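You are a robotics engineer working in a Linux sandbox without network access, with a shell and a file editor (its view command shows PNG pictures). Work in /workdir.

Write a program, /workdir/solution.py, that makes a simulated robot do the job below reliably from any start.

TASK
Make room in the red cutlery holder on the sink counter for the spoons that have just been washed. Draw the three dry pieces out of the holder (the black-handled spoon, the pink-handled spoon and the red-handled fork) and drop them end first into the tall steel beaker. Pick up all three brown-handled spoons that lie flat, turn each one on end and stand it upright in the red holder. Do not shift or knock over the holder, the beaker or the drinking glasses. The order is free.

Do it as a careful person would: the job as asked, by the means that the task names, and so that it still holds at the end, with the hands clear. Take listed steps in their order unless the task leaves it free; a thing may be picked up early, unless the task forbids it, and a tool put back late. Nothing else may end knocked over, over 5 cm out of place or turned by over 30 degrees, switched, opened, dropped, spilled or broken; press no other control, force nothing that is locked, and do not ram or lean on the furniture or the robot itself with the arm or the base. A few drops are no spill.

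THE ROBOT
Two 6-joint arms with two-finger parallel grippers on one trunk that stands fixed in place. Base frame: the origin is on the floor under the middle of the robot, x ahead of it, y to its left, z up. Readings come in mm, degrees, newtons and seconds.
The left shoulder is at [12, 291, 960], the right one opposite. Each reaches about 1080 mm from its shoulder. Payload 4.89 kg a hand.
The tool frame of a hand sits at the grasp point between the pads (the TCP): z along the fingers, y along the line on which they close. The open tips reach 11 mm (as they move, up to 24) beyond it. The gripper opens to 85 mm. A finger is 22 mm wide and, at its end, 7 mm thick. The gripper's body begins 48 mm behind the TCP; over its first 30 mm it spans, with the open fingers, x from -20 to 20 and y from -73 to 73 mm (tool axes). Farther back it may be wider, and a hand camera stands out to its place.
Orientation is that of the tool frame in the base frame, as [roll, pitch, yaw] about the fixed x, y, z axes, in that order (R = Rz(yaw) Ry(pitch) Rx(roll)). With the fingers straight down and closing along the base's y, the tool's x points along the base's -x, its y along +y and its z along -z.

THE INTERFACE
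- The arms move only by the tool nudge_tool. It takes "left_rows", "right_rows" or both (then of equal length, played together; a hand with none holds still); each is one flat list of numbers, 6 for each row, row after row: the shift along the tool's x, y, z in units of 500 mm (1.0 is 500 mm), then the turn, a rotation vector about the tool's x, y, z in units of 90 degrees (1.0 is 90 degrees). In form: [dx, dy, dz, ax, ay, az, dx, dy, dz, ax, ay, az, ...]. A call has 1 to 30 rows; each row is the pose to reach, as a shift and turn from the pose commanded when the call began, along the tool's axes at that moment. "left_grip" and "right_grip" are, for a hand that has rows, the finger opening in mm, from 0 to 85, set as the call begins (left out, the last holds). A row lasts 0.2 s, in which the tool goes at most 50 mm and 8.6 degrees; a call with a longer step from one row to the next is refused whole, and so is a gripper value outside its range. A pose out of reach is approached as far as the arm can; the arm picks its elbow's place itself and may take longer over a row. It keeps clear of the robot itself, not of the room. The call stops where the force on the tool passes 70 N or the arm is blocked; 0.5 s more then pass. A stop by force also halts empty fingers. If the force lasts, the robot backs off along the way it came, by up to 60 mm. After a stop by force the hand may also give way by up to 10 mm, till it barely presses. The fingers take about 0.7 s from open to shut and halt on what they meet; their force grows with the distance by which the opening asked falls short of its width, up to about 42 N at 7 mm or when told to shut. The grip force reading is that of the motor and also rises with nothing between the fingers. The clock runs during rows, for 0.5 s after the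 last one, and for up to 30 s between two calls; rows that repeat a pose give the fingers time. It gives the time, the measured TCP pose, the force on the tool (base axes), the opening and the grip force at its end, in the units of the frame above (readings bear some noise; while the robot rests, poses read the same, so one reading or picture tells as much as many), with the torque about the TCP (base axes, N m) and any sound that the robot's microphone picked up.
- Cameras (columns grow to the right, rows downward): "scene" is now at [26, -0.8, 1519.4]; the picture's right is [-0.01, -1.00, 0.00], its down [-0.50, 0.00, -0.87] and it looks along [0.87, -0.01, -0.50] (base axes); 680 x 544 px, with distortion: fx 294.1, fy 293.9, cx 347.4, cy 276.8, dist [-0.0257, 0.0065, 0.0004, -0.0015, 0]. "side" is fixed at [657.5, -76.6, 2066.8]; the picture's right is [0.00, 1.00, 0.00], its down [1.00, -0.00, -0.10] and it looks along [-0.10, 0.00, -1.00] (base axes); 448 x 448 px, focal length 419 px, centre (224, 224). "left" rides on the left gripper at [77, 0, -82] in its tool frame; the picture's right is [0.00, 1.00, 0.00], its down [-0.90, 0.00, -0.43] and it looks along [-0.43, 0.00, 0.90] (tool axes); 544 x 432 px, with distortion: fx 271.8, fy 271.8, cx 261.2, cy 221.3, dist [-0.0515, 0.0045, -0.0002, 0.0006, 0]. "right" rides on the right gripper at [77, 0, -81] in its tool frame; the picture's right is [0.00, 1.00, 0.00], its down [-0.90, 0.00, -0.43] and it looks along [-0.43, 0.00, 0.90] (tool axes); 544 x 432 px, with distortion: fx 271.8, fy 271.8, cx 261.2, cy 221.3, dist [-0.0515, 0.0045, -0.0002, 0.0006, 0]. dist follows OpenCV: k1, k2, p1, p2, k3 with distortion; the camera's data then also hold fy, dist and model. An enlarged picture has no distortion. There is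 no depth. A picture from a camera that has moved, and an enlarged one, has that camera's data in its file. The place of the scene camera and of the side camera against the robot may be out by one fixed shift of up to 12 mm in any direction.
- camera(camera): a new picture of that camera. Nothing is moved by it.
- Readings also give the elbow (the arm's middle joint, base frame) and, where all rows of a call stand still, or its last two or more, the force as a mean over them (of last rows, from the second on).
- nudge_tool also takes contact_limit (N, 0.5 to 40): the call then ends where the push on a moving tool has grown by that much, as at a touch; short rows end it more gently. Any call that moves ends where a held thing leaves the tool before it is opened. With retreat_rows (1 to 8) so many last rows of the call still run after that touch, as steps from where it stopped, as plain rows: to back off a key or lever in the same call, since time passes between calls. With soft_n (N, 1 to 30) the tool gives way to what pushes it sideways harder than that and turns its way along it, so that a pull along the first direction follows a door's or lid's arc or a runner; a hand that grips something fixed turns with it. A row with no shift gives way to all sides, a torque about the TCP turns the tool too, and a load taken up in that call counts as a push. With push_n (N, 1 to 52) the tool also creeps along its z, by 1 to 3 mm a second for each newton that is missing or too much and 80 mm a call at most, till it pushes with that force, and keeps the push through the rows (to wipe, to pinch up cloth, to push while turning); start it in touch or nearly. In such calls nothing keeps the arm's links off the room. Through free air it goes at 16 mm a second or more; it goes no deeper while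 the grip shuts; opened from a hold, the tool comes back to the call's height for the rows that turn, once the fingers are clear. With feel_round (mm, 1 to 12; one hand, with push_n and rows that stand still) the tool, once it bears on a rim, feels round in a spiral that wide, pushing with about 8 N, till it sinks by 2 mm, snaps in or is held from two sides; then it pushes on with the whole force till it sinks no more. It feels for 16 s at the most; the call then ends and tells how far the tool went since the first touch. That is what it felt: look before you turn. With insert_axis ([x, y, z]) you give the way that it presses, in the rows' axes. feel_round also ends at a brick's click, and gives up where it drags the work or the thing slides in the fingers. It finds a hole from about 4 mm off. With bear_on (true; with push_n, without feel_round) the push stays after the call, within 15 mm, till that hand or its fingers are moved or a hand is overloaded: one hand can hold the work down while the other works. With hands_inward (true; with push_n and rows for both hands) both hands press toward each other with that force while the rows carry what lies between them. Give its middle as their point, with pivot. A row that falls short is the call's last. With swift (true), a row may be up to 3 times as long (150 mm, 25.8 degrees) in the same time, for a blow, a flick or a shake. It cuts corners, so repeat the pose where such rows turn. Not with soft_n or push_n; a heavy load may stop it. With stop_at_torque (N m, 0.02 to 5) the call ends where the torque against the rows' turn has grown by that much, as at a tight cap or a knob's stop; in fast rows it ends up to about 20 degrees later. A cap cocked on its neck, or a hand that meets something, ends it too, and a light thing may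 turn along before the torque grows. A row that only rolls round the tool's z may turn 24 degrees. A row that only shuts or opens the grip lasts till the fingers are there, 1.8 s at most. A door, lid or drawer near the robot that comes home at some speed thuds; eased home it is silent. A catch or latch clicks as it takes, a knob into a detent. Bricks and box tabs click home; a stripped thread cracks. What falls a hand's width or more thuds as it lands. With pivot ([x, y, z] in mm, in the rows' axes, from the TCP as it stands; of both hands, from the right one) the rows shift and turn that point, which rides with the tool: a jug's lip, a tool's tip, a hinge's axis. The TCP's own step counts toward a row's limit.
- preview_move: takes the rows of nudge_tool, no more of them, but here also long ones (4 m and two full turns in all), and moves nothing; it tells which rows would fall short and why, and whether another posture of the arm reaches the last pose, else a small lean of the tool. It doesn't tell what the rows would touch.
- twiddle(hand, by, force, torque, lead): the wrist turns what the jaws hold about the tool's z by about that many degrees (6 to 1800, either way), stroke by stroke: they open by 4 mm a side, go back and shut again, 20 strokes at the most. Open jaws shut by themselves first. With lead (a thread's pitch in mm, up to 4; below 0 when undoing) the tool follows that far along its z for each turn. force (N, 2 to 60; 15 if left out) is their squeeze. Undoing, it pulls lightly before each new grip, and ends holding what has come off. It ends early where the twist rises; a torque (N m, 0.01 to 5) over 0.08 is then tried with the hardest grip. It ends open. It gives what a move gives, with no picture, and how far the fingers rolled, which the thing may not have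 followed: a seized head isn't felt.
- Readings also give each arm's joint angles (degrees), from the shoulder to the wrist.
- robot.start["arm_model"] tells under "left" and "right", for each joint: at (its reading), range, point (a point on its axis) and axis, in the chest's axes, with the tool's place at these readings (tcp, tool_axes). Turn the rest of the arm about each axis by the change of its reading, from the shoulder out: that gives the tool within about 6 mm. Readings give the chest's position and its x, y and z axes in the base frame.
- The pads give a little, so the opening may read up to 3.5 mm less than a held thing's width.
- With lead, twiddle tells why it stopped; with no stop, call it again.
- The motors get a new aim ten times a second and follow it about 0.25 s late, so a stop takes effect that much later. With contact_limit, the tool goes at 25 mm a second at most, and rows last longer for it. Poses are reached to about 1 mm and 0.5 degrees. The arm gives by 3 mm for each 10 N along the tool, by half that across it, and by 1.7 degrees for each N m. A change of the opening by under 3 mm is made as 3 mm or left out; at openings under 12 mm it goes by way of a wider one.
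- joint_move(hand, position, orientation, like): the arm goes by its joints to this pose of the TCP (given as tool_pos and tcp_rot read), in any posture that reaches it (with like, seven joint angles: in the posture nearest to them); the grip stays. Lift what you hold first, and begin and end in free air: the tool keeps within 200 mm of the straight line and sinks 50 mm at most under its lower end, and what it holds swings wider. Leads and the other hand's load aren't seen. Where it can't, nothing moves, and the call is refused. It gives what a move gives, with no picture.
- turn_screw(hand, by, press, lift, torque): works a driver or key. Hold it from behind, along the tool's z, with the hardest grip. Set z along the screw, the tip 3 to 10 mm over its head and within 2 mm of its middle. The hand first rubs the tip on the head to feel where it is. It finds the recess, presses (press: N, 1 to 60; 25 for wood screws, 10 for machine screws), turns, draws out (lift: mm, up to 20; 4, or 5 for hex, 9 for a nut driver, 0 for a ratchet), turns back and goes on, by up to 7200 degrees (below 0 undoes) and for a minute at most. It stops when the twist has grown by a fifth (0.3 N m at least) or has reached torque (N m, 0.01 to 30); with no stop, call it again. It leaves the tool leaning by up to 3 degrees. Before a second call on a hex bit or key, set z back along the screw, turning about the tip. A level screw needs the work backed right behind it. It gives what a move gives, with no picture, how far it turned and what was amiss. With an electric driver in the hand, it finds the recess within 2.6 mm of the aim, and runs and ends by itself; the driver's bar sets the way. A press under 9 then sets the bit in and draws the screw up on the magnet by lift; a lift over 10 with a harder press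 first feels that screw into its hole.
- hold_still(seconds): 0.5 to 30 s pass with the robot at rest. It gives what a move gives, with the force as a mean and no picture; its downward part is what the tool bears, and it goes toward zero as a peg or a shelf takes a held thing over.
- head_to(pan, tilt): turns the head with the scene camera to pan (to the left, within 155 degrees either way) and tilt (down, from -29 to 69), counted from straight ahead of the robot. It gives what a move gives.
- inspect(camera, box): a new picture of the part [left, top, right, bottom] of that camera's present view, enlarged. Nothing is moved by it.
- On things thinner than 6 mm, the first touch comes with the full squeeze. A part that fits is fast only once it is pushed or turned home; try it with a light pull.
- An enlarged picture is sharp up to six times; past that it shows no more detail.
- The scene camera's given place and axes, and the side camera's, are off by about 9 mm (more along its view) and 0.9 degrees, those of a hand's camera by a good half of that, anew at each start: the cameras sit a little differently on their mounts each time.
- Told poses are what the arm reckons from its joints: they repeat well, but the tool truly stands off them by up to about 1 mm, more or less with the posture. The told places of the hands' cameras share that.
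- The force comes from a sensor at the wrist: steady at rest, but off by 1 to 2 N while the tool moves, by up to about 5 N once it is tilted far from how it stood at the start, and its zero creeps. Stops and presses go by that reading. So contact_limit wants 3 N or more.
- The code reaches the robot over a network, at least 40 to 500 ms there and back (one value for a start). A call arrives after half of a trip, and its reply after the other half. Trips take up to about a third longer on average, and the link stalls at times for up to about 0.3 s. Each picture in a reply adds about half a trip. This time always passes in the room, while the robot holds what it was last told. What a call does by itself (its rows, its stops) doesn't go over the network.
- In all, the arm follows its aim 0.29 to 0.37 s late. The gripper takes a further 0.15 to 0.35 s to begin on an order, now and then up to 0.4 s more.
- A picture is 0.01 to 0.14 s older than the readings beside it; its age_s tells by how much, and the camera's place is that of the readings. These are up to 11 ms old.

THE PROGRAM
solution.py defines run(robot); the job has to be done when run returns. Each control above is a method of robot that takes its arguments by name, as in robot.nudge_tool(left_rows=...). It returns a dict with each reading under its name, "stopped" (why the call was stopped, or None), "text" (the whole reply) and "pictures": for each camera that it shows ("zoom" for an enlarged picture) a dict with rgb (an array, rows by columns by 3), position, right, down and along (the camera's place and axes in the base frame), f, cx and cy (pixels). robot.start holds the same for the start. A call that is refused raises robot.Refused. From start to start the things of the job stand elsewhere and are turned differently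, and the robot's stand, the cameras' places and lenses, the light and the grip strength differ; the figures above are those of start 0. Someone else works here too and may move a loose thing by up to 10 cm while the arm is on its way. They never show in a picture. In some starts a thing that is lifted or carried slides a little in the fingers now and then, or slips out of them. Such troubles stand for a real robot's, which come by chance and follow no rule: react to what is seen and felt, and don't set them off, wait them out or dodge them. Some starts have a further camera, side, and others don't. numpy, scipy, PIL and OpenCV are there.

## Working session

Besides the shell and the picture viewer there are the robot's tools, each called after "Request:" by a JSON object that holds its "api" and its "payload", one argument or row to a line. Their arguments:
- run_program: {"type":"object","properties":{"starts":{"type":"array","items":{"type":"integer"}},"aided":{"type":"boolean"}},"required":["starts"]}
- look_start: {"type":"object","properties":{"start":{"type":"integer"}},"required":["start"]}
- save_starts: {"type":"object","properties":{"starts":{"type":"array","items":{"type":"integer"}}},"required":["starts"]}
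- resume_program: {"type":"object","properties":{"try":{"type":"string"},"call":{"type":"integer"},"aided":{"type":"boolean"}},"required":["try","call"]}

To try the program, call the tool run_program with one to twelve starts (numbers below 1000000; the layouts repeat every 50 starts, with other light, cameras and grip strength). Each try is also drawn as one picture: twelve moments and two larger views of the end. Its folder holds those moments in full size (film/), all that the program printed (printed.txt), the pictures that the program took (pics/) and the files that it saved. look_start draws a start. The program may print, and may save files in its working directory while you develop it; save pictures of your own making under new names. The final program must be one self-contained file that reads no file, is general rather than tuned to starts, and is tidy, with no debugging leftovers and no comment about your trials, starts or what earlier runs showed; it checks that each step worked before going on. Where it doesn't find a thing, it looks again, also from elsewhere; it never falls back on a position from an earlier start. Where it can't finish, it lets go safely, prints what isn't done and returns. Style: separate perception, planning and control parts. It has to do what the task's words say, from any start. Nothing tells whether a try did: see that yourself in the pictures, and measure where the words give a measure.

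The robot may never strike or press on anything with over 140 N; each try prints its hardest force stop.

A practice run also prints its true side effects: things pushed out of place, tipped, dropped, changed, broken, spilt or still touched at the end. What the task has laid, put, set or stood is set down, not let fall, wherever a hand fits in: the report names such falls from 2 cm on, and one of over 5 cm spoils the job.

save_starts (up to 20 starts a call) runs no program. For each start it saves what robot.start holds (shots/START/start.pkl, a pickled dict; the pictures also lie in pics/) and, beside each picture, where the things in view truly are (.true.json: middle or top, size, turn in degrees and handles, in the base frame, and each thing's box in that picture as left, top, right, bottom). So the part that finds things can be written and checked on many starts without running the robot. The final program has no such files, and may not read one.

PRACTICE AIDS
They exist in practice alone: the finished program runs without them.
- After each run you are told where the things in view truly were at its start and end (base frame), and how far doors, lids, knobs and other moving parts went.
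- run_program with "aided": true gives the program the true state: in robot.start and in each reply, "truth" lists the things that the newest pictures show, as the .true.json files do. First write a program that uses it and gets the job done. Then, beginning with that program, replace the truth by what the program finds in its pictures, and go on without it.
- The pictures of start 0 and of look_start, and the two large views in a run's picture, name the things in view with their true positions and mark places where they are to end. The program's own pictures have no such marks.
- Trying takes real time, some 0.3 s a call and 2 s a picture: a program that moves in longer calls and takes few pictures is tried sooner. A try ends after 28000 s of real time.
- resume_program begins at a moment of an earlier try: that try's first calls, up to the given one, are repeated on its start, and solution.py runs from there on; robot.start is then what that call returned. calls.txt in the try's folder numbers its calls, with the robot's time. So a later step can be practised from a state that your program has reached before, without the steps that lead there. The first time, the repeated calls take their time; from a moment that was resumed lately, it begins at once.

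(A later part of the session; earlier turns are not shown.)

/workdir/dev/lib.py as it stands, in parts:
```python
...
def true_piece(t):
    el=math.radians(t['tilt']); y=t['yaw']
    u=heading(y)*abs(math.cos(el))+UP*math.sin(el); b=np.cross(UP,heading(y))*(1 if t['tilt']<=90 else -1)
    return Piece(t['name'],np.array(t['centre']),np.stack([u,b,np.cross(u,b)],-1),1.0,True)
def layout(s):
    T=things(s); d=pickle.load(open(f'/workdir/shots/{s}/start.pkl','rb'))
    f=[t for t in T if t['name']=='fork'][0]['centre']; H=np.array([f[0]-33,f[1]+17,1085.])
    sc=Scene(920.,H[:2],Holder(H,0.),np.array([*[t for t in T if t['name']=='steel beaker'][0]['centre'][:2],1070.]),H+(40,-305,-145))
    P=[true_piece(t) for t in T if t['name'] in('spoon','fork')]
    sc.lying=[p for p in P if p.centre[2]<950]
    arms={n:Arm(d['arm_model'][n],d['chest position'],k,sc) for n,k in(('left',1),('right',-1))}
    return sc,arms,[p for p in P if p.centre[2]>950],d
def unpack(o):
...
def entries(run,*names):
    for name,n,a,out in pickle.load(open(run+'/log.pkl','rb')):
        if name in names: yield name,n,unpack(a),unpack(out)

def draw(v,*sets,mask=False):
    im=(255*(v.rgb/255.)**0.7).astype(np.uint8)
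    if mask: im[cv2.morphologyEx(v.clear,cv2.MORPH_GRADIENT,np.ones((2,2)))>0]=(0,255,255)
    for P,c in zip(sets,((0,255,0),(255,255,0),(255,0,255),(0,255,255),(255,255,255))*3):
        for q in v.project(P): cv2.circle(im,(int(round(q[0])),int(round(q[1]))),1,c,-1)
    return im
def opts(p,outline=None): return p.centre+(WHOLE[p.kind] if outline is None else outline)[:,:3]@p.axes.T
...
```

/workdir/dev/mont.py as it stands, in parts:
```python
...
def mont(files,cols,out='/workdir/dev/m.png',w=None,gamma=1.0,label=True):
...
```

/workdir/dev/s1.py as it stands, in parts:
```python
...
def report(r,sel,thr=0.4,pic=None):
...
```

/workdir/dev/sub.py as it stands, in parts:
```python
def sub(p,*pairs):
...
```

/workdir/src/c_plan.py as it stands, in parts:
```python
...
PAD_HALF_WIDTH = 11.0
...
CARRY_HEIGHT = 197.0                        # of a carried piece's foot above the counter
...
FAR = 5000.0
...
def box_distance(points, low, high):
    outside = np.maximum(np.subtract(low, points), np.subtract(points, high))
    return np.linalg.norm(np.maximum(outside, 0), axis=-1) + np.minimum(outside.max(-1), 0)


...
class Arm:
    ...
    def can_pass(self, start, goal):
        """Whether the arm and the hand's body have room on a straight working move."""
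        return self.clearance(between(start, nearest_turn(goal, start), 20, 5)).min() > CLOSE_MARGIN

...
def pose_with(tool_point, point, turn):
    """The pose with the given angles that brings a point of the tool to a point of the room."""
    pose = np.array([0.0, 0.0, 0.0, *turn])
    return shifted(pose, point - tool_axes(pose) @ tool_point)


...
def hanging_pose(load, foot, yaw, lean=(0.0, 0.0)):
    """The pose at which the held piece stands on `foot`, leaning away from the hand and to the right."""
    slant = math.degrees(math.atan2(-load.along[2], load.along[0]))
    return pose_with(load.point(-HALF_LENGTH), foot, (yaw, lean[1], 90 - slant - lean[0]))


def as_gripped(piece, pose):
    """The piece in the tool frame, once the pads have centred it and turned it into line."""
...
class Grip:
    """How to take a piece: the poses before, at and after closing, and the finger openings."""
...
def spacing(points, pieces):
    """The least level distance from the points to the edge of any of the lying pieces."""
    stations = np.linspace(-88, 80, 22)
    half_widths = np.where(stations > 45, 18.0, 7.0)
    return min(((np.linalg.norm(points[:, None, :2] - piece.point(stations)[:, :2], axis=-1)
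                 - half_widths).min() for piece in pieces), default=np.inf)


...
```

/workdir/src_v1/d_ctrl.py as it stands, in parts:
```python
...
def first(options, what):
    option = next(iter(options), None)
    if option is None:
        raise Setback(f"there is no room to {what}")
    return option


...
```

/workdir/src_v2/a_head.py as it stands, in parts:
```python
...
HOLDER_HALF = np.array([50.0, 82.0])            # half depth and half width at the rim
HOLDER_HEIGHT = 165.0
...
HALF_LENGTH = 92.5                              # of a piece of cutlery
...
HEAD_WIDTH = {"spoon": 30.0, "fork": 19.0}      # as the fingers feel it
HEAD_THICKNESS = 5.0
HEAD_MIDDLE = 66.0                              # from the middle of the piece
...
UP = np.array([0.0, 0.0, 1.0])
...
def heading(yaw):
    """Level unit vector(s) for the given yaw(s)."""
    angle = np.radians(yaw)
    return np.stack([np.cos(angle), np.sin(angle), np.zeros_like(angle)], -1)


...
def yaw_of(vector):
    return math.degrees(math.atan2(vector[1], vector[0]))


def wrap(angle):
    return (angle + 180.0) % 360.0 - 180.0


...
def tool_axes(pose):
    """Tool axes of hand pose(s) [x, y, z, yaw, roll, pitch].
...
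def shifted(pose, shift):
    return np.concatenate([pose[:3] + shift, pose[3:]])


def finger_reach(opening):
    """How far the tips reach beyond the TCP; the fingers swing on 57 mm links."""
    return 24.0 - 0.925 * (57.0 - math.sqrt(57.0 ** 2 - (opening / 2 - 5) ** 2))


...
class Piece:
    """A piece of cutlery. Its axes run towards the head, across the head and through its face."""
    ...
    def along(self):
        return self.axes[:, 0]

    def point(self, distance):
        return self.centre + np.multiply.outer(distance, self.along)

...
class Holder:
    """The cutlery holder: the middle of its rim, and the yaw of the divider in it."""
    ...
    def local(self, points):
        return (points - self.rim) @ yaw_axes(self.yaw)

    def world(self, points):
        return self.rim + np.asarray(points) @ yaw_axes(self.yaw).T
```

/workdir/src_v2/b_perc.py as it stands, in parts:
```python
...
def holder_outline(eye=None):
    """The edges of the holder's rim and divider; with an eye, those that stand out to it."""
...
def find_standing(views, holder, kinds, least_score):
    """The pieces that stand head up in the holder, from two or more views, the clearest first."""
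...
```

```bash
cd /workdir && ls dev; cat dev/build.sh; cat dev/lib.py; cat dev/t4.py; cat dev/mkresume.py; cat dev/s1.py; ls runs/021_start75 runs/021_start75/pics
```

```text
base.py
build.sh
cal.pkl
cal_test.py
e1.py
e2.py
e3.py
h1.py
lib.py
ly.npz
ly0.npy
ly1.npy
m.png
m1.py
m2.py
m3.py
m4.py
m5.py
meas.py
mem.py
mkresume.py
mont.py
o0.txt
o1.txt
res.py
s1.py
sub.py
summ.py
t1.py
t10.py
t11.py
t12.py
t13.py
t14.py
t15.py
t16.py
t17.py
t18.py
t19.py
t2.py
t3.py
t4.py
t5.py
t6.py
t7.py
t8.py
t9.py
tr.sh
wrap.py
x_drop.py
#!/bin/bash
# usage: build.sh final | dev [truth names]
cd /workdir
cat src/a_head.py src/b_perc.py src/c_plan.py src/d_ctrl.py > solution.py
if [ "$1" != final ]; then cat dev/wrap.py >> solution.py; fi
python3 -c "import solution"
import pickle,time,sys,json,glob,os
sys.path.insert(0,'/workdir/dev')
exec(''.join(open(f'/workdir/src/{n}.py').read() for n in('a_head','b_perc','c_plan','d_ctrl')))
from mont import mont
np.set_printoptions(precision=1,suppress=True,linewidth=200)
def things(s):
    th={}
    for f in glob.glob(f'/workdir/shots/{s}/pics/*.true.json'):
        for t in json.load(open(f))['things']:
            if 'centre' in t: th[(t['name'],tuple(t['centre']))]=t
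    return list(th.values())
def true_piece(t):
    el=math.radians(t['tilt']); y=t['yaw']
    u=heading(y)*abs(math.cos(el))+UP*math.sin(el); b=np.cross(UP,heading(y))*(1 if t['tilt']<=90 else -1)
    return Piece(t['name'],np.array(t['centre']),np.stack([u,b,np.cross(u,b)],-1),1.0,True)
def layout(s):
    T=things(s); d=pickle.load(open(f'/workdir/shots/{s}/start.pkl','rb'))
    f=[t for t in T if t['name']=='fork'][0]['centre']; H=np.array([f[0]-33,f[1]+17,1085.])
    sc=Scene(920.,H[:2],Holder(H,0.),np.array([*[t for t in T if t['name']=='steel beaker'][0]['centre'][:2],1070.]),H+(40,-305,-145))
    P=[true_piece(t) for t in T if t['name'] in('spoon','fork')]
    sc.lying=[p for p in P if p.centre[2]<950]
    arms={n:Arm(d['arm_model'][n],d['chest position'],k,sc) for n,k in(('left',1),('right',-1))}
    return sc,arms,[p for p in P if p.centre[2]>950],d
def unpack(o):
    if isinstance(o,tuple) and len(o)==2 and isinstance(o[0],str) and o[0] in('View','Piece','Holder','Pic'):
        d=dict(o[1])
        if 'rgb' in d: d['rgb']=cv2.imdecode(d['rgb'],-1)
        if o[0]=='Pic': return d
        x=object.__new__(globals()[o[0]]); x.__dict__.update(d)
        if o[0]=='View':
            x.edge_fields={}; x.clear=np.pad(np.ones(x.size[::-1]-6,np.uint8),3)
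            if hasattr(x,'hand_pose'): x.hide_fingers(x.hand_pose,min(x.hand_opening,85))
        return x
    if isinstance(o,list): return [unpack(x) for x in o]
    return o
def entries(run,*names):
    for name,n,a,out in pickle.load(open(run+'/log.pkl','rb')):
        if name in names: yield name,n,unpack(a),unpack(out)

def draw(v,*sets,mask=False):
    im=(255*(v.rgb/255.)**0.7).astype(np.uint8)
    if mask: im[cv2.morphologyEx(v.clear,cv2.MORPH_GRADIENT,np.ones((2,2)))>0]=(0,255,255)
    for P,c in zip(sets,((0,255,0),(255,255,0),(255,0,255),(0,255,255),(255,255,255))*3):
        for q in v.project(P): cv2.circle(im,(int(round(q[0])),int(round(q[1]))),1,c,-1)
    return im
def opts(p,outline=None): return p.centre+(WHOLE[p.kind] if outline is None else outline)[:,:3]@p.axes.T
def runs(pat='00[89]'): return sorted(glob.glob(f'/workdir/runs/{pat}_*'))
from lib import *
def sim(sc,arms,st,out):
    A=arms['right']; F=finger_spheres(85); cur=rest_pose(-1)
    def go(A,cur,goals,f,tag):
        for g in goals[:5]:
            if A.route(cur,g,f): return g
        out.append('NOWAY'+tag); return cur
    if st: cur=go(A,cur,overhead_views(A,sc.tray+130*UP,cur,None,F),F,'tray')
    for k in range(len(st)):
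        for e,b in HOLDER_VIEW_SETS[k]: cur=go(A,cur,holder_views(A,e,b,cur,F),F,f'view{b}')
        pl=next(drawing_plans(A,st),None)
        if pl is None: out.append('NOGRIP'); continue
        p,g=pl; st.remove(p); p.washed=False; go(A,cur,[g.before],finger_spheres(g.opening),'grip')
        L=as_gripped(p,g.at); i=next(insertions(A,L),None); f=finger_spheres(30,L)
        cur=go(A,g.after,overhead_views(A,sc.beaker,g.after,L,f),f,'bview'); o=f"v{cur[3]:.0f}/{cur[5]:.0f}o{sc.overhang(L.out_of_tool(cur).centre):.0f}" if k==0 else ''
        if i: go(A,cur,[i[0]],f,'entry'); cur=withdrawn(i[1]); sc.note_delivered(p)
        out.append(o+(f">{i[0][3]:.0f}" if i else 'NOINS'))
    sc.dry=[]
    for _ in range(8):
        if not sc.lying: break
        B,p=next_to_pick([A]+[a for a in arms.values() if a is not A],sc.lying)
        if B is not A: go(A,cur,[rest_pose(A.side)],F,'rest'); cur=rest_pose(B.side); A=B
        o='rl'[A.side>0]
        cur=go(A,cur,overhead_views(A,p.centre,cur,None,F),F,'over'); sc.lying.remove(p)
        g=upending_grip(A,p,sc.lying); up=bool(g); g=g or shifting_grip(A,p,sc.lying)
        if not g: out.append('NOTAKE'); continue
        go(A,cur,[g.before],finger_spheres(g.opening),'hover'); p.centre[2]=924
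        L=as_gripped(p,g.at); f=finger_spheres(g.width,L)
        if up:
            cur=go(A,g.after,holder_views(A,42,0,g.after,f),f,'hview'); i=next(insertions(A,L)); go(A,cur,[i[0]],f,'entry'); cur=withdrawn(i[1])
            sc.note_delivered(L.out_of_tool(i[1])); o+=f"{-g.at[5]:.0f}({sc.stood[-1][0]:.0f},{sc.stood[-1][1]:.0f})"
        else:
            pose,q=laying_plan(A,L,g.after,sc.lying); cur=go(A,g.after,[shifted(pose,HOVER*UP)],f,'lay'); sc.lying.append(q)
            o+=f'T{wrap(yaw_of(q.along)-yaw_of(p.along)):.0f}d{np.linalg.norm(q.centre-p.centre):.0f}'+(f'p{g.at[5]:.0f}' if g.at[5] else '')
        out.append(o)
    if sc.lying: out.append('LEFT')
if __name__=='__main__':
  for s in range(int(sys.argv[1]),30,2):
    sc,arms,st,d=layout(s); out=[]; t0=time.time(); sim(sc,arms,st,out)
    print(s,' '.join(out),round(time.time()-t0),flush=True)
# usage: mkresume.py run  -> prints a shim that skips the survey
import sys; sys.path.insert(0,'/workdir/dev')
from lib import *
r='/workdir/runs/'+sys.argv[1]; G={}
for name,n,a,out in entries(r,'calibrate','find_tray','find_beaker','find_holder'):
    if n>10 and name not in G: G[name]=out
d=pickle.load(open('/workdir/shots/0/start.pkl','rb'))
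print(f'''
_ji=Job.__init__
def ji(self,robot):
    robot.start=dict(robot.start,arm_model={json.loads(json.dumps(d['arm_model'],default=lambda o:o.tolist()))},pictures={{n:robot.camera(camera=n)['pictures'][n] for n in('left','right')}})
    _ji(self,robot); s=self.scene; self.surveyed=True
    s.holder=Holder(np.array({G['find_holder'].rim.tolist()}),0.); s.origin=s.holder.rim[:2]; s.beaker=np.array({G['find_beaker'].tolist()}); s.tray=np.array({G['find_tray'].tolist()})
    self.hands[0].mount,self.hands[0].counter=np.array({G['calibrate'][0].tolist()}),{float(G['calibrate'][1])}; s.counter=self.hands[0].counter
Job.__init__=ji
''')
from lib import *
def report(r,sel,thr=0.4,pic=None):
    ims=[]
    for i,(name,n,a,out) in enumerate(entries(r,'find_standing')):
        if i not in sel: continue
        views,H,kinds,_=a
        T=list({tuple(t['centre']):true_piece(t) for v in views[-1:] for t in v.truth if t['name'] in('spoon','fork') and (np.abs(H.local(np.array(t['centre']))[:2])<HOLDER_HALF).all()}.values())
        P=find_standing(views,H,['spoon','spoon','fork','fork'],thr); o=[]
        for p in P:
            d=[(np.linalg.norm(p.point(85)-t.point(85)),t) for t in T if t.kind==p.kind]; d,t=min(d,key=lambda x:x[0]) if d else (99,None)
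            o.append(f"{p.kind[0]}{p.score:.2f}"+(f"ok{np.round(p.point(85)-t.point(85)).astype(int)}a{math.degrees(math.acos(min(1,p.along@t.along))):.0f}" if d<9 else f'G{np.round(H.local(p.point(85))).astype(int)}'))
        print(r[-7:],n,len(views),'T',len(T),*o)
        if pic and i in pic: ims+=[draw(v,*[opts(p) for p in P]) for v in views]
    if ims: mont(ims,3,w=500)
if __name__=='__main__':
  if sys.argv[1]=='a': report(runs('017')[-2],[1,2,4,6],pic=[2,4])
  else:
    for s in(9,18,21): report(f'/workdir/runs/015_start{s}',[3,4,5])
runs/021_start75:
calls.txt
film
film.png
log.pkl
pics
printed.txt
solution.py
trace.txt

runs/021_start75/pics:
057_left.json
057_left.png
058_right.json
058_right.png
060_zoom.json
060_zoom.png
063_zoom.json
063_zoom.png
069_zoom.json
069_zoom.png
071_zoom.json
071_zoom.png
```

```bash
cd /workdir && cat dev/wrap.py; sed -n 172,190p src/c_plan.py; tail -25 runs/021_start75/solution.py; cat runs/021_start75/printed.txt; cat > dev/s2.py <<'E'
from lib import *
r='/workdir/runs/021_start75'
E=list(entries(r,'look','find_holder'))
print([(e[0],e[1]) for e in E])
E
python3 dev/s2.py
```

```text
# ---- development wrapper ----
import pickle, copy, traceback, time as _time
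np.set_printoptions(precision=1, suppress=True, linewidth=200)
LOG=[]; TRUTH={'now':[], 'all':{}, 'n':0}
def _getstate(self):
    d=dict(self.__dict__); d['edge_fields']={}; d.pop('clear'); d['rgb']=cv2.imencode('.png',self.rgb)[1]; return d
_packed={}
def pack(o):
    if isinstance(o,View):
        if not hasattr(o,'packed'): o.packed=('View',_getstate(o))
        return o.packed
    if isinstance(o,(Piece,Holder)): return (type(o).__name__,copy.deepcopy(o.__dict__))
    if isinstance(o,dict) and 'rgb' in o: return ('Pic',dict(o,rgb=cv2.imencode('.png',o['rgb'])[1]))
    if isinstance(o,list): return [pack(x) for x in o]
    return o
def pcs(T): return [t for t in T if t['name'] in('spoon','fork')]
def show(t): return f"{t['name'][:4]}({t['centre'][0]:.0f},{t['centre'][1]:.0f},{t['centre'][2]:.0f} y{t['yaw']:.0f} t{t['tilt']} f{t['foot_top_z'][0]:.0f})"
class Proxy:
    def __init__(s,r): s.r=r; s.start=r.start; s.Refused=r.Refused; s.seen=set(); s.note(r.start)
    def note(s,r):
        if 'truth' in r and r.get('pictures'):
            TRUTH['now']=r['truth']; new=[]
            for t in r['truth']:
                if 'centre' in t and t['name'] in('spoon','fork','steel beaker','cutlery holder','glass tray'):
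                    TRUTH['all'][t['name']]=t
                    if show(t) not in s.seen: s.seen.add(show(t)); new.append(show(t))
                elif t['name']=='cutlery holder': TRUTH['all'][t['name']]=dict(t,centre=t['top'])
            for t in r['truth']:
                if t['name']=='fork' and 'cutlery holder' not in TRUTH['all']: TRUTH['all']['cutlery holder']={'centre':np.array(t['centre'])-(33,-17,0),'yaw':-90}
            if new: print('     T',' '.join(new))
            for p in r['pictures'].values(): p['truth']=r['truth']
    def __getattr__(s,n):
        def call(**k):
            r=getattr(s.r,n)(**k); TRUTH['n']+=1
            if n=='nudge_tool':
                h='left' if 'left_rows' in k else 'right'
                R=Rotation.from_euler('xyz',r[h+'_tcp_rot'],degrees=True).as_matrix()
                print(f"   #{TRUTH['n']} t{r['time']} {h[0]}",hand_pose(r[h+'_tool_pos'],R),'o',r[h+'_opening'],'F',r[h+'_contact_force'],'q7',r[h+'_joint angles'][6],(r['stopped'] or '')[:110],[l for l in r['text'].split('\n') if 'sound' in l or 'heard' in l] or '')
            elif r.get('pictures'):
                s.note(r)
                for c,p in r['pictures'].items(): p['call']=TRUTH['n']
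            return r
        return call
_vi=View.__init__
def _init(self,picture,*a):
    _vi(self,picture,*a); self.truth=picture.get('truth',[]); self.call=picture.get('call')
View.__init__=_init
def true_piece(t):
    el=math.radians(t['tilt']); y=t['yaw']
    u=heading(y)*abs(math.cos(el))+UP*math.sin(el); b=np.cross(UP,heading(y))*(1 if t['tilt']<=90 else -1)
    return Piece(t['name'],np.array(t['centre']),np.stack([u,b,np.cross(u,b)],-1),1.0,True)
def vt(views): return list({show(t):t for v in views for t in pcs(v.truth)}.values())
def desc(o):
    if isinstance(o,Piece): return f"{o.kind}{'B' if o.washed else ''}{o.centre} y{yaw_of(o.along):.0f} e{math.degrees(math.asin(o.along[2])):.0f} s{o.score:.2f}"
    if isinstance(o,Holder): return f"{o.rim} y{o.yaw:.1f}"
    if isinstance(o,(list,tuple)): return '; '.join(desc(x) for x in o)
    return str(o)
def hook(name):
    real=globals()[name]
    def f(*a):
        args=pack(list(a))
        t0=_time.process_time(); out=real(*a); t0=_time.process_time()-t0
        LOG.append((name,TRUTH['n'],args,pack(out)))
        print('  ',name,f'{t0:.1f}s',desc(out),('was '+desc(a[1])) if name=='find_held' else '')
        return out
    globals()[name]=f
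for _n in [n for n in list(globals()) if n.startswith('find_') or n in('calibrate','has_brown_handle','sight_holder')]: hook(_n)
def trace(cls,name):
    real=getattr(cls,name)
    def f(self,*a,**k):
        print('>',name,*[x.name if isinstance(x,Hand) else desc(x) for x in a if isinstance(x,(Hand,Piece))])
        return real(self,*a,**k)
    setattr(cls,name,f)
for _n in('draw','pick','deliver','lay_down'): trace(Job,_n)
for _n in('survey','calibrate','search_counter','view_lying'): trace(Lookout,_n)
_look=Hand.look
def look(self,*a):
    v=_look(self,*a); v.hand_pose=self.pose; v.hand_opening=self.opening; LOG.append(('look',TRUTH['n'],pack([v,self.load]),None)); return v
Hand.look=look
_run=run
def run(robot):
    import io,contextlib
    buf=io.StringIO()
    try:
        with contextlib.redirect_stdout(buf): _run(Proxy(robot))
    except Exception: buf.write('\n'.join(l.strip() for l in traceback.format_exc().split('\n') if '~~' not in l and '^^' not in l and 'real(' not in l and ', in f' not in l)[-450:])
    pickle.dump(LOG,open('log.pkl','wb')); open('trace.txt','w').write(buf.getvalue())
    print('\n'.join(l for l in buf.getvalue().split('\n') if l and l[0] not in ' >')[-700:])
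    def clearance(self, poses, fingers=None):
        """Free space around the arm along a run of poses; -inf from where it can't follow them."""
        fine, _, roll, links = self.solve(poses)
        fine[1:] &= np.abs(np.diff(roll)) < 90
        parts = HAND_BODY if fingers is None else np.vstack([HAND_BODY, fingers])
        points = np.hstack([links[..., :3], place(parts[:, :3], poses[:, :3], tool_axes(poses))])
        resting = rest_pose(-self.side)
        distance = np.minimum(self.scene.distance(points),
                              column_distance(points, resting, 170, resting[2] - 20, FAR))
        return np.where(fine, (distance - np.append(links[0, :, 3], parts[:, 3])).min(1), -np.inf)

    def can_pass(self, start, goal):
        """Whether the arm and the hand's body have room on a straight working move."""
        return self.clearance(between(start, nearest_turn(goal, start), 20, 5)).min() > CLOSE_MARGIN

    def can_wait(self, pose, fingers):
        return self.clearance(pose[None], fingers)[0] > ROUTE_MARGIN

    def unwound(self, pose):
def look(self,*a):
    v=_look(self,*a); v.hand_pose=self.pose; v.hand_opening=self.opening; LOG.append(('look',TRUTH['n'],pack([v,self.load]),None)); return v
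Hand.look=look
_run=run
def run(robot):
    import io,contextlib
    buf=io.StringIO()
    try:
        with contextlib.redirect_stdout(buf): _run(Proxy(robot))
    except Exception: buf.write('\n'.join(l.strip() for l in traceback.format_exc().split('\n') if '~~' not in l and '^^' not in l and 'real(' not in l and ', in f' not in l)[-450:])
    pickle.dump(LOG,open('log.pkl','wb')); open('trace.txt','w').write(buf.getvalue())
    print('\n'.join(l for l in buf.getvalue().split('\n') if l and l[0] not in ' >')[-700:])

_ji=Job.__init__
def ji(self,robot):
    robot.start=dict(robot.start,arm_model={'left': {'at': [20.31, -11.98, 0.0, 73.53, 61.61, 90.12, 20.27], 'range': [[-170.0, 170.0], [-95.0, 112.0], [0.0, 0.0], [2.0, 164.0], [-66.0, 273.0], [-170.0, 170.0], [-175.0, 175.0]], 'point': [[60.0, 420.0, 0.0], [12.1, 290.6, 0.0], [12.1, 290.6, 0.0], [-25.1, 444.0, 415.8], [298.1, 324.4, 602.4], [254.0, 205.3, 602.4], [348.0, 170.7, 502.5]], 'axis': [[0.0, 0.0, -1.0], [0.3471, 0.9378, 0.0], [0.0, 0.0, 0.0], [0.3471, 0.9378, 0.0], [-0.3471, -0.9378, 0.0], [0.9378, -0.3471, 0.0009], [-0.0016, -0.0017, 1.0]], 'slides': [False, False, False, False, False, False, False], 'tcp': [348.2, 171.0, 360.5], 'tool_axes': [[-1.0, 0.0006, -0.0016], [0.0006, 1.0, 0.0017], [0.0016, 0.0017, -1.0]]}, 'right': {'at': [25.05, -6.13, 0.0, 67.98, 62.03, 89.93, 25.17], 'range': [[-170.0, 170.0], [-95.0, 112.0], [0.0, 0.0], [2.0, 164.0], [-66.0, 273.0], [-170.0, 170.0], [-175.0, 175.0]], 'point': [[60.0, -420.0, 0.0], [1.6, -295.0, 0.0], [1.6, -295.0, 0.0], [15.9, -432.9, 422.6], [329.0, -286.5, 607.5], [275.3, -171.5, 607.5], [366.1, -128.9, 507.8]], 'axis': [[0.0, 0.0, 1.0], [-0.4235, 0.9059, 0.0], [0.0, 0.0, 0.0], [-0.4235, 0.9059, 0.0], [0.4235, -0.9059, 0.0], [-0.9059, -0.4234, -0.0031], [0.0023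, 0.0025, -1.0]], 'slides': [False, False, False, False, False, False, False], 'tcp': [366.4, -128.5, 365.8], 'tool_axes': [[-1.0, 0.0021, -0.0023], [0.0021, 1.0, 0.0025], [0.0023, 0.0025, -1.0]]}},pictures={n:robot.camera(camera=n)['pictures'][n] for n in('left','right')})
    _ji(self,robot); s=self.scene; self.surveyed=True
    s.holder=Holder(np.array([840.1649371534407, 20.4671283180486, 1085.824003522002]),0.); s.origin=s.holder.rim[:2]; s.beaker=np.array([661.6344636815058, -384.038166827437, 1070.824003522002]); s.tray=np.array([880.1043420739794, -284.45695773070264, 940.8240035220019])
    self.hands[0].mount,self.hands[0].counter=np.array([3.543949083169512, -5.0791464563998625, -3.8219020803476598, -0.3137581168159689, 0.18395690801615644, -0.6381134399120765]),920.8240035220019; s.counter=self.hands[0].counter
Job.__init__=ji

def jr(self):
    V=[self.lookout.view_holder(self.hand,*p) for p in((90,10),(105,10),(105,40),(70,105),(62,125),(22,10),(22,35))]
    find_standing(V,self.scene.holder,['fork'],0.9)
Job.run=jr
t).run()
File "solution.py", line 1741, in jr
V=[self.lookout.view_holder(self.hand,*p) for p in((90,10),(105,10),(105,40),(70,105),(62,125),(22,10),(22,35))]
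File "solution.py", line 1421, in view_holder
hand.travel(holder_views(hand.arm, elevation, bearing, hand.pose, hand.viewing_fingers),
WIDE_OPEN)
File "solution.py", line 1253, in travel
raise Setback(f"the {self.name} arm has no free way")
<run_path>.Setback: the right arm has no free way
[('look', 4), ('find_holder', 4), ('look', 6), ('find_holder', 6), ('look', 10), ('find_holder', 10), ('look', 12), ('find_holder', 12)]
```

```bash
cd /workdir && cat > dev/s2.py <<'E'
from lib import *
r='/workdir/runs/021_start75'
V=[a[0] for n,c,a,o in entries(r,'look')]; H=[o for n,c,a,o in entries(r,'find_holder')]
for h in H: print(h.rim,h.yaw)
H=H[0]
T=list({tuple(t['centre']):true_piece(t) for v in V for t in v.truth if t['name'] in('spoon','fork') and (np.abs(H.local(np.array(t['centre']))[:2])<HOLDER_HALF).all()}.values())
for t in T: print(t.kind,H.local(t.point(92.5)),H.local(t.point(-92.5)))
ims=[]
for sel in((0,1),(1,2),(0,2),(1,3),(0,1,2),(0,1,3),(0,1,2,3)):
    views=[V[i] for i in sel]
    P=find_standing(views,H,['spoon','spoon','fork','fork'],0.35); o=[]
    for p in P:
        d=[(np.linalg.norm(p.point(85)-t.point(85)),t) for t in T if t.kind==p.kind]; d,t=min(d,key=lambda x:x[0]) if d else (99,None)
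        o.append(f"{p.kind[0]}{p.score:.2f}"+(f"ok{np.round(p.point(85)-t.point(85)).astype(int)}a{math.degrees(math.acos(min(1,p.along@t.along))):.0f}" if d<9 else f'G{np.round(H.local(p.point(85))).astype(int)}'))
    print(sel,*o)
ims+=[draw(v,*[opts(p) for p in P],mask=True) for v in views]
mont(ims,2,w=600)
E
python3 dev/s2.py; cat dev/mont.py
```

```text
[ 840.6   21.3 1085.8] -0.015339150374259702
[ 840.3   21.4 1085.8] 0.1582169549784851
[ 840.4   20.5 1085.8] 0.22396473733945754
[ 840.7   21.  1085.8] 0.1028463659854566
spoon [-47.1 -18.3  15.1] [  10.   -18.3 -160.8]
fork [-39.7 -16.2  14.6] [  20.5  -18.3 -160.3]
spoon [40.7 48.   2.8] [ -39.8   15.5 -160.5]
(0, 1) s0.69ok[ 0  3 -3]a3 f0.60ok[ 0  1 -1]a1
(1, 2) s0.64ok[ 0  3 -4]a4 f0.56ok[1 1 0]a1 s0.40G[45 70  2] f0.40G[-53 -12  -5]
(0, 2) s0.73ok[ 1  3 -4]a4 f0.50ok[1 1 0]a1
(1, 3) s0.60ok[ 0  4 -5]a5 f0.55ok[ 0  1 -2]a2 f0.36G[ 61  83 -11]
(0, 1, 2) s0.71ok[ 0  3 -3]a3 f0.54ok[1 1 0]a1 s0.45G[44 71  5] f0.38G[-50  -8  -3]
(0, 1, 3) s0.69ok[ 0  3 -3]a3 f0.51ok[1 1 0]a0 f0.42G[46 62  6]
(0, 1, 2, 3) s0.70ok[ 0  3 -2]a3 f0.51G[46 62  6] f0.41G[48  7 -1] f0.41G[48 45 12]
import sys
from PIL import Image, ImageDraw
def mont(files,cols,out='/workdir/dev/m.png',w=None,gamma=1.0,label=True):
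    ims=[Image.open(f).convert('RGB') if isinstance(f,str) else Image.fromarray(f) for f in files]
    if w is None: w=min(i.width for i in ims)
    ims=[i.resize((w,int(i.height*w/i.width)),Image.LANCZOS) for i in ims]
    h=max(i.height for i in ims); rows=(len(ims)+cols-1)//cols
    W=Image.new('RGB',(w*cols,h*rows))
    for k,i in enumerate(ims):
        if gamma!=1: i=i.point(lambda v:int(255*(v/255)**gamma))
        if label and isinstance(files[k],str): ImageDraw.Draw(i).text((3,3),files[k].split('/')[-1],fill=(255,255,0))
        W.paste(i,((k%cols)*w,(k//cols)*h))
    W.save(out)
if __name__=='__main__':
    mont(sys.argv[4:],int(sys.argv[1]),w=int(sys.argv[2]),gamma=float(sys.argv[3]))
```

View /workdir/dev/m.png

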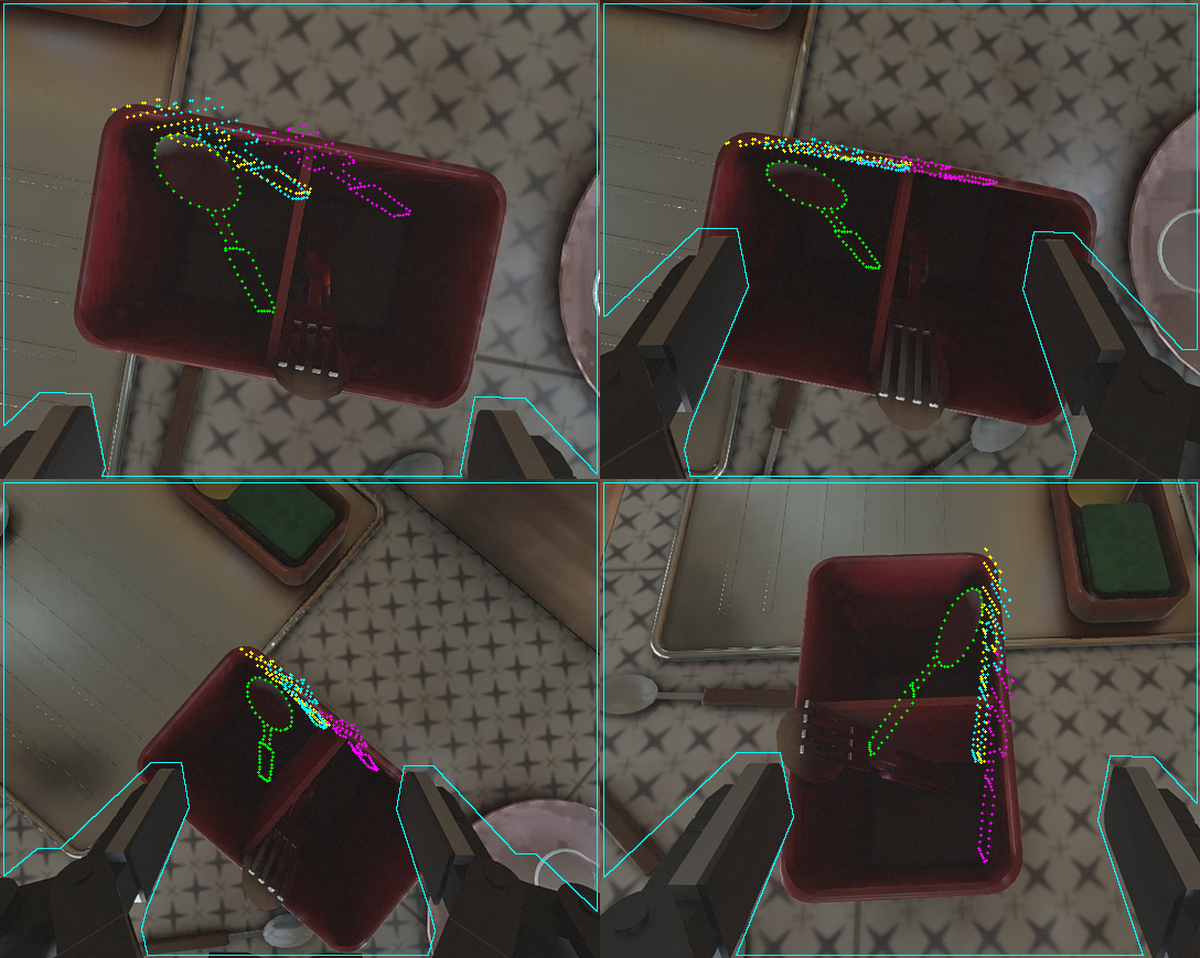

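```bash
cd /workdir && cat > dev/s3.py <<'E'
from lib import *
out=[]
for r in sorted(glob.glob('/workdir/runs/01[0-7]_*')):
    if not os.path.exists(r+'/log.pkl'): continue
    try: L=pickle.load(open(r+'/log.pkl','rb'))
    except Exception: continue
    for name,n,a,o in L:
        if name!='find_standing': continue
        H=unpack(a[1]); P=unpack(o)
        tr=[t for v in a[0][-1:] for t in v[1].get('truth',[]) if t['name'] in('spoon','fork') and (np.abs(H.local(np.array(t['centre']))[:2])<HOLDER_HALF).all()]
        T=list({tuple(t['centre']):t for t in tr}.values())
        out.append((r.split('/')[-1],n,H.__dict__,[p.__dict__ for p in P],T))
pickle.dump(out,open('/workdir/dev/standing.pkl','wb')); print(len(out))
seen=[]
for r,n,H,P,T in out:
    H=Holder(**H); key=sorted((t['name'],*H.local(true_piece(t).point(92.5)),*H.local(true_piece(t).point(-92.5))[:2]) for t in T)
    def same(a,b): return len(a)==len(b) and all(any(x[0]==y[0] and np.abs(np.subtract(x[1:],y[1:])).max()<7 for y in b) for x in a)
    k=next((s for s in seen if same(s[0],key)),None)
    if k: k[1].append(r); continue
    seen.append((key,[r],n))
for key,rs,n in seen: print(len(rs),rs[0],n,' '.join(f"{k[0][0]}{np.round(k[1:]).astype(int)}" for k in key))
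E
python3 dev/s3.py
```

```text
159
39 011_start5 29 f[ 44 -17  22  22 -17] s[ 37 -20  10 -35 -18] s[ 43  27  14 -15  11]
34 011_start5 73 f[ 45 -17  22  22 -17] s[ 44  27  14 -14  11]
2 011_start5 106 s[ 45  28  14 -16  11]
24 011_start5 155 
34 013_start10 75 f[ 45 -17  22  22 -17]
6 014_start2 36 f[ 46 -16  23  23 -16] s[ 37 -20  23  14 -23] s[ 43  27  15 -15  10]
2 014_start2 67 f[ 48 -16  23  26 -16] s[ 39 -21  23  17 -22]
1 016_start22 49 f[ 46 -17  19  -1 -12] s[ 43  27  16 -15  11]
1 016_start22 71 f[ 46 -17  19  -1 -12]
1 016_start24 57 f[ 43 -17  22  21 -17] s[42 29 24 29 29]
1 016_start24 68 f[ 43 -17  22  21 -17] s[34 34 23 34 34]
1 016_start24 89 s[34 35 23 34 35]
3 017_start69 59 f[ 45 -15  23  22 -15] s[ 30 -26  24  15 -22]
10 017_start75 48 f[-40 -15  15  20 -18] s[-48 -17  15  10 -18] s[ 40  49   3 -40  16]
```

```bash
cd /workdir && cat dev/sub.py && cat > dev/p1.py <<'E'
import sys; sys.path.insert(0,'/workdir/dev')
from sub import sub
sub('c_plan',
("""    [0, 0, -125, 42], [0, 0, -165, 42], [0, 0, -205, 44], [0, 0, -242, 48], [0, 0, -270, 48]], float)
""","""    [0, 0, -125, 42], [0, 0, -165, 42], [0, 0, -205, 44], [0, 0, -242, 48], [0, 0, -270, 48]], float)
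FINGER_PARTS = np.array([                   # boxes: along the tool's x, out from the pad, back from the tip
    ((-11, 0, 0), (11, 7, 38)), ((-11, 0, 4), (11, 13.5, 38)),
    ((-17, 0, 33), (17, 19, 50)), ((-19, -45, 46), (19, 50, 100))])
"""),
(("def standing_grip(arm","def spacing("),'''def head_points(piece):
    """Points all over a piece's head."""
    grid = itertools.product(np.linspace(38, HALF_LENGTH, 14), np.linspace(-0.5, 0.5, 7), (-0.5, 0.5))
    return piece.centre + np.array(list(grid)) * (1, HEAD_WIDTH[piece.kind], HEAD_THICKNESS) @ piece.axes.T


def wall_points(holder):
    """Points all over the top part of the holder's walls and divider."""
    outline = holder_outline()
    return holder.world(np.vstack([outline[:, :3] + along * outline[:, 3:] + rise * UP
                                   for along in (-4.5, 0, 4.5) for rise in (1.8, -4, -10, -16)]))


def finger_room(grip, points):
    """How near the fingers come to the points on their way in and once they are closed."""
    poses = np.vstack([grip.at + np.outer((0, 0.08, 0.16, 0.28, 0.45), grip.before - grip.at), grip.at])
    openings = [grip.opening] * 5 + [grip.width]
    near = points[np.linalg.norm(points - grip.at[:3], axis=1) < 75]
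    local = (near - poses[:, None, :3]) @ tool_axes(grip.at)
    local[..., 1] = np.abs(local[..., 1])
    tips = np.array([(0, opening / 2, finger_reach(opening)) for opening in openings])
    local = (local - tips[:, None]) * (1, 1, -1)
    return min(box_distance(local, *box).min(initial=FAR) for box in FINGER_PARTS)


def standing_grips(holder, piece, by_faces):
    """(cost, grip) for the ways to close on the top of a standing piece: on its edges or its faces."""
    width, opening = (HEAD_THICKNESS, 25.0) if by_faces else (HEAD_WIDTH[piece.kind], 39.0)
    top = piece.point(HALF_LENGTH)
    for sign, most_roll, skew in itertools.product((1, -1), (8, 30), range(-28, 29, 7)):
        closing = sign * piece.axes[:, 2 if by_faces else 1]
        slope, yaw = math.degrees(math.asin(closing[2])), wrap(yaw_of(closing) - 90 + skew)
        if abs(yaw) > 110 or (most_roll > 8 > abs(slope)):
            continue
        roll = np.clip(slope, -most_roll, most_roll)
        lean = math.degrees(math.asin(piece.along @ heading(yaw)))
        over_rim = top[2] - holder.rim[2] - 1.5 - abs(math.sin(math.radians(roll))) * (opening / 2 + 7)
        for pitch, (bite, cost) in itertools.product(range(38, 81, 7), ((over_rim, 0), (14, 5), (8, 8))):
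            spot = top - bite * piece.along / piece.along[2] + 2 * heading(yaw)
            middle = pose_with((-PAD_HALF_WIDTH, 0, finger_reach(width)), spot, (yaw, roll, pitch))
            cost += (0.5 * abs(skew) + 0.2 * abs(pitch - max(52, 58 - lean)) + abs(slope - roll)
                     + 10 * max(7 - bite, 0) + 0.5 * max(abs(yaw) - 30, 0) + 15 * by_faces)
            for aside in (0, -2, 2):
                at = shifted(middle, aside * closing)
                yield cost + 1.5 * abs(aside), Grip(shifted(at, 42 * UP - 22 * heading(yaw)), at, None, opening, width)


def drawn_out(arm, piece, grip):
    """The grip with the pose at which the piece hangs over the holder, or None if the arm can't do it."""
    holder = arm.scene.holder
    compartment = np.sign(holder.local(piece.centre)[1]) * HOLDER_HALF[1] / 2
    way_out = holder.world((-5, compartment, CARRY_HEIGHT - HOLDER_HEIGHT))
    for turn in (10, -10) if arm.can_pass(grip.before, grip.at) else ():
        after = hanging_pose(as_gripped(piece, grip.at), way_out, grip.at[3] + arm.side * turn)
        if arm.can_pass(grip.at, after):
            return replace(grip, after=after)
    return None


def drawing_plans(arm, pieces):
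    """(piece, grip) for the standing pieces, the best first.

    A near piece is better, as nothing leans on it. The holder tips at a touch too light to feel, so
    grips that bring a finger close to its walls or to another piece count as much worse.
    """
    holder = arm.scene.holder
    pieces = sorted(pieces, key=lambda piece: holder.local(piece.point(HEAD_MIDDLE - 20))[0])
    walls, heads = wall_points(holder), np.array([head_points(piece) for piece in pieces])
    order = itertools.count()
    queue = sorted((cost + 4 * rank, next(order), False, rank, by_faces, grip)
                   for (rank, piece), by_faces in itertools.product(enumerate(pieces), (False, True))
                   for cost, grip in standing_grips(holder, piece, by_faces))
    served = set()
    while queue:
        cost, _, weighed, rank, by_faces, grip = heapq.heappop(queue)
        if (rank, by_faces) in served:
            continue
        if not weighed:
            others = np.delete(heads, rank, axis=0).reshape(-1, 3)
            room = min(finger_room(grip, others), finger_room(grip, walls) + 2.5)
            grip.info = (round(cost, 1), round(finger_room(grip, others), 1), round(finger_room(grip, walls), 1))
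            heapq.heappush(queue, (cost + 3 * max(4 - room, 0) ** 2, next(order), True, rank, by_faces, grip))
        elif whole := drawn_out(arm, pieces[rank], grip):
            served.add((rank, by_faces))
            whole.info = (round(cost, 1), *grip.info)
            yield pieces[rank], whole


'''))
E
python3 dev/p1.py; cat > dev/s4.py <<'E'
from lib import *
old={}
exec(''.join(open(f'/workdir/src_v2/{n}.py').read() for n in('a_head','b_perc','c_plan')),old)
S=pickle.load(open('/workdir/dev/standing.pkl','rb'))
def show(H,p,g,T):
    low=g.at[:3]+tool_axes(g.at)@(-11,0,finger_reach(g.width))
    t=min(T,key=lambda t:np.linalg.norm(t.point(85)-p.point(85))+50*(t.kind!=p.kind))
    oth=np.reshape([head_points(o) for o in T if o is not t],(-1,3))
    return f"{p.kind[0]}{H.local(p.point(92.5)).round().astype(int)} w{g.width:.0f} {g.at[3:].round().astype(int)} lvl{low[2]-H.rim[2]:.0f} true room {min(finger_room(g,oth),99):.1f} wall {finger_room(g,wall_points(H)):.1f}"+str(tuple(map(float,getattr(g,'info',''))))
sel=[('013_start10',None),('014_start2',None),('016_start22',49),('016_start24',57),('016_start24',68),('017_start69',59),('017_start75',48)]
if __name__=='__main__':
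 for r,n,H,P,T in S:
    if not any(r==a and b in(None,n) for a,b in sel) and not (r in('017_start75','017_start61') and 30<n<45): continue
    H=Holder(**H); P=[Piece(**p) for p in P]; T=[true_piece(t) for t in T]
    if not T: continue
    if n==48: P=T
    sc,arms,st,d=layout(int(r.split('start')[1])%50); sc.holder=H; sc.counter=H.rim[2]-165; A=arms['right']
    print(r,n)
    p,g=next(old['drawing_plans'](A,P)); print('   old',show(H,p,g,T))
    t0=time.time()
    for p,g in itertools.islice(drawing_plans(A,P),2): print('   new',show(H,p,g,T),round(time.time()-t0,1))
E
python3 dev/s4.py
```

```text
def sub(p,*pairs):
    p='/workdir/src/'+p+'.py'; s=open(p).read()
    for a,b in pairs:
        if isinstance(a,tuple):
            i=s.index(a[0]); j=s.index(a[1],i); s=s[:i]+b+s[j:]
        else:
            assert s.count(a)==1,(p,a,s.count(a))
            s=s.replace(a,b)
    open(p,'w').write(s)
013_start10 29
   old s[ 37 -20   9] w30 [-1  0 52] lvl2 true room 2.3 wall 5.6()
   new s[ 37 -20   9] w30 [ 6  0 52] lvl2 true room 3.4 wall 5.6(3.9, 3.5, 3.6, 5.6) 0.1
   new s[42 27 14] w30 [35  0 52] lvl2 true room -3.7 wall 1.9(17.2, 17.2, 6.4, 1.9) 0.7
013_start10 52
   old s[42 27 14] w30 [ 8 -1 52] lvl2 true room -0.1 wall 3.6()
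   new f[ 46 -17  22] w19 [ 2  0 52] lvl14 true room 3.8 wall 14.0(15.2, 15.0, 3.7, 14.0) 1.2
   new s[42 27 14] w30 [-13  -1  59] lvl2 true room 2.3 wall 2.1(16.2, 15.4, 3.5, 2.1) 1.3
013_start10 75
   old f[ 46 -17  22] w19 [ 0  0 52] lvl2 true room 99.0 wall 2.1()
   new f[ 46 -17  22] w19 [ 0  0 52] lvl2 true room 99.0 wall 2.2(0.0, 0.0, 5000.0, 2.2) 0.1
   new f[ 46 -17  22] w5 [90 10 59] lvl5 true room 99.0 wall 3.5(45.1, 45.1, 5000.0, 3.5) 0.1
014_start2 27
   old s[ 36 -20  10] w30 [-4 -1 52] lvl2 true room 1.9 wall 5.7()
   new s[ 36 -20  10] w30 [ 3 -1 52] lvl2 true room 3.2 wall 5.6(3.5, 3.5, 3.9, 5.6) 0.2
   new s[42 27 14] w30 [36  0 52] lvl2 true room -4.4 wall 1.7(17.6, 17.6, 6.2, 1.7) 1.2
014_start2 36
   old s[42 27 14] w30 [11  1 52] lvl2 true room -3.8 wall 2.7()
   new s[ 31 -20  24] w30 [ 5  1 52] lvl2 true room 3.0 wall 6.5(7.7, 7.7, 7.5, 6.5) 0.4
   new s[42 27 14] w30 [32  1 38] lvl6 true room -0.3 wall 5.6(18.9, 18.6, 3.6, 5.6) 1.9
014_start2 46
   old s[42 26 14] w30 [ 8  0 52] lvl2 true room -2.6 wall 3.4()
   new s[42 26 14] w30 [ 8  0 52] lvl2 true room -2.6 wall 3.4(3.5, 3.5, 5000.0, 3.4) 0.1
   new s[42 26 14] w5 [77 20 52] lvl6 true room -2.7 wall 2.4(60.7, 60.7, 5000.0, 2.4) 2.2
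014_start2 67
   old s[ 33 -21  25] w30 [ 2 -1 52] lvl2 true room 1.6 wall 5.7()
   new s[ 33 -21  25] w30 [ 2 -1 52] lvl2 true room 1.6 wall 5.7(0.5, 0.5, 5000.0, 5.7) 0.0
   new s[ 33 -21  25] w5 [92  3 59] lvl3 true room -5.3 wall 1.8(46.6, 46.6, 5000.0, 1.8) 0.1
014_start2 88
   old f[ 46 -17  23] w19 [ 0  0 52] lvl2 true room 99.0 wall 2.4()
   new f[ 46 -17  23] w19 [ 0  0 52] lvl2 true room 99.0 wall 2.4(0.0, 0.0, 5000.0, 2.4) 0.1
   new f[ 46 -17  23] w5 [90  9 59] lvl5 true room 99.0 wall 3.5(45.4, 45.4, 5000.0, 3.5) 0.1
016_start22 49
   old s[41 26 15] w30 [ 6  0 52] lvl2 true room -0.3 wall 5.0()
   new s[41 26 15] w30 [-15   0  59] lvl2 true room 4.8 wall 2.3(15.4, 15.4, 4.3, 2.3) 1.2
   new f[ 47 -16  19] w19 [-13   2  38] lvl11 true room 1.9 wall 10.6(22.4, 21.8, 3.6, 10.6) 1.8
016_start24 57
   old s[38 29 25] w30 [ 1  0 52] lvl2 true room 3.6 wall 6.1()
   new s[38 29 25] w30 [ 1  0 59] lvl2 true room 3.6 wall 6.3(0.8, 0.5, 3.7, 6.3) 0.1
   new f[ 45 -17  23] w19 [-14   0  38] lvl15 true room 1.5 wall 14.9(21.8, 21.8, 4.1, 14.9) 1.0
016_start24 68
   old s[30 34 25] w30 [ 4  0 52] lvl2 true room 8.7 wall 8.5()
   new s[30 34 25] w30 [ 4  0 59] lvl2 true room 8.7 wall 8.0(0.5, 0.5, 9.1, 8.0) 0.1
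   new f[ 45 -17  23] w19 [ 1  1 52] lvl2 true room 5.3 wall 2.2(7.0, 7.0, 4.9, 2.2) 0.1
017_start61 38
   old s[42 27 14] w30 [10  0 52] lvl2 true room -3.0 wall 3.3()
   new s[ 31 -20  24] w30 [ 5 -1 52] lvl2 true room 2.7 wall 5.8(4.3, 4.3, 6.7, 5.8) 0.1
   new s[42 27 14] w30 [38  0 38] lvl6 true room 1.8 wall 5.8(25.1, 25.1, 4.3, 5.8) 2.2
017_start69 59Traceback (most recent call last):
  File "/workdir/dev/s4.py", line 19, in <module>
    p,g=next(old['drawing_plans'](A,P)); print('   old',show(H,p,g,T))
        ~~~~^^^^^^^^^^^^^^^^^^^^^^^^^^^
StopIteration
```

```bash
cd /workdir && cat > dev/s5.py <<'E'
from s1 import *
if sys.argv[1]=='0':
  report('/workdir/runs/014_start2',[1,2,3],pic=[2]); report('/workdir/runs/017_start69',[2,3,4])
else:
  S=pickle.load(open('/workdir/dev/standing.pkl','rb'))
  for r in sorted({s[0] for s in S}):
    L=[s for s in S if s[0]==r]
    idx=[i for i,s in enumerate(L) if len(s[3])!=len(s[4])]
    if idx: print(r,idx,[(len(L[i][3]),len(L[i][4])) for i in idx])
E
(python3 dev/s5.py 0 > dev/o0.txt &  python3 dev/s5.py 1 > dev/o1.txt; wait); cat dev/o0.txt dev/o1.txt
```

```text
_start2 36 2 T 3 s0.91ok[-1  0 -2]a1 s0.77ok[-5  0  1]a2 s0.63G[17 18 17] f0.41G[-54 -72   6]
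_start2 46 3 T 3 s0.84ok[-1  0 -2]a1 s0.70ok[-5  1  2]a4 f0.41G[-16   1  16]
_start2 67 2 T 2 s0.76ok[-6  0  2]a4 s0.42G[-45 -64  -5] f0.41G[23  0 -3] s0.41G[-49  -6  -4]
start69 59 2 T 2 f0.67ok[ 0 -1  0]a2 s0.45G[ 28 -13   1]
start69 65 3 T 2 f0.59ok[ 0 -1  0]a2 s0.59ok[ 4 -4 -3]a7
start69 73 3 T 2 s0.77ok[ 4 -4 -2]a4
011_start5 [0] [(2, 3)]
011_start7 [0, 1] [(2, 3), (1, 2)]
013_start10 [0] [(2, 3)]
013_start12 [0] [(2, 3)]
013_start14 [0] [(2, 3)]
013_start17 [0] [(2, 3)]
013_start20 [0] [(2, 3)]
013_start5 [0] [(2, 3)]
013_start7 [0] [(2, 3)]
013_start8 [0] [(2, 3)]
014_start13 [0] [(2, 3)]
014_start15 [0] [(2, 3)]
014_start16 [0] [(2, 3)]
014_start2 [0, 1, 2, 3] [(2, 3), (2, 3), (1, 3), (1, 2)]
014_start3 [0] [(2, 3)]
014_start4 [0] [(2, 3)]
014_start6 [0] [(2, 3)]
015_start1 [0] [(2, 3)]
015_start11 [0] [(2, 3)]
015_start18 [0] [(2, 3)]
015_start19 [0] [(2, 3)]
015_start21 [0] [(2, 3)]
015_start9 [0] [(2, 3)]
016_start22 [0] [(2, 3)]
016_start23 [0] [(2, 3)]
016_start24 [0] [(2, 3)]
016_start25 [0] [(2, 3)]
016_start26 [0] [(2, 3)]
016_start27 [0] [(2, 3)]
016_start28 [0] [(2, 3)]
016_start29 [0] [(2, 3)]
017_start50 [0] [(2, 3)]
017_start51 [0] [(2, 3)]
017_start59 [0] [(2, 3)]
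017_start61 [0, 1, 2, 3] [(2, 3), (2, 3), (1, 3), (1, 2)]
017_start69 [0, 1, 2, 3, 4] [(2, 3), (1, 3), (0, 2), (0, 2), (1, 2)]
017_start74 [0] [(2, 3)]
017_start75 [0, 1, 2, 3, 4, 5, 6, 7, 8, 9, 10, 11] [(2, 3), (2, 3), (1, 3), (1, 3), (0, 3), (1, 3), (1, 3), (1, 3), (1, 3), (1, 3), (1, 3), (1, 3)]
017_start77 [0] [(2, 3)]
```

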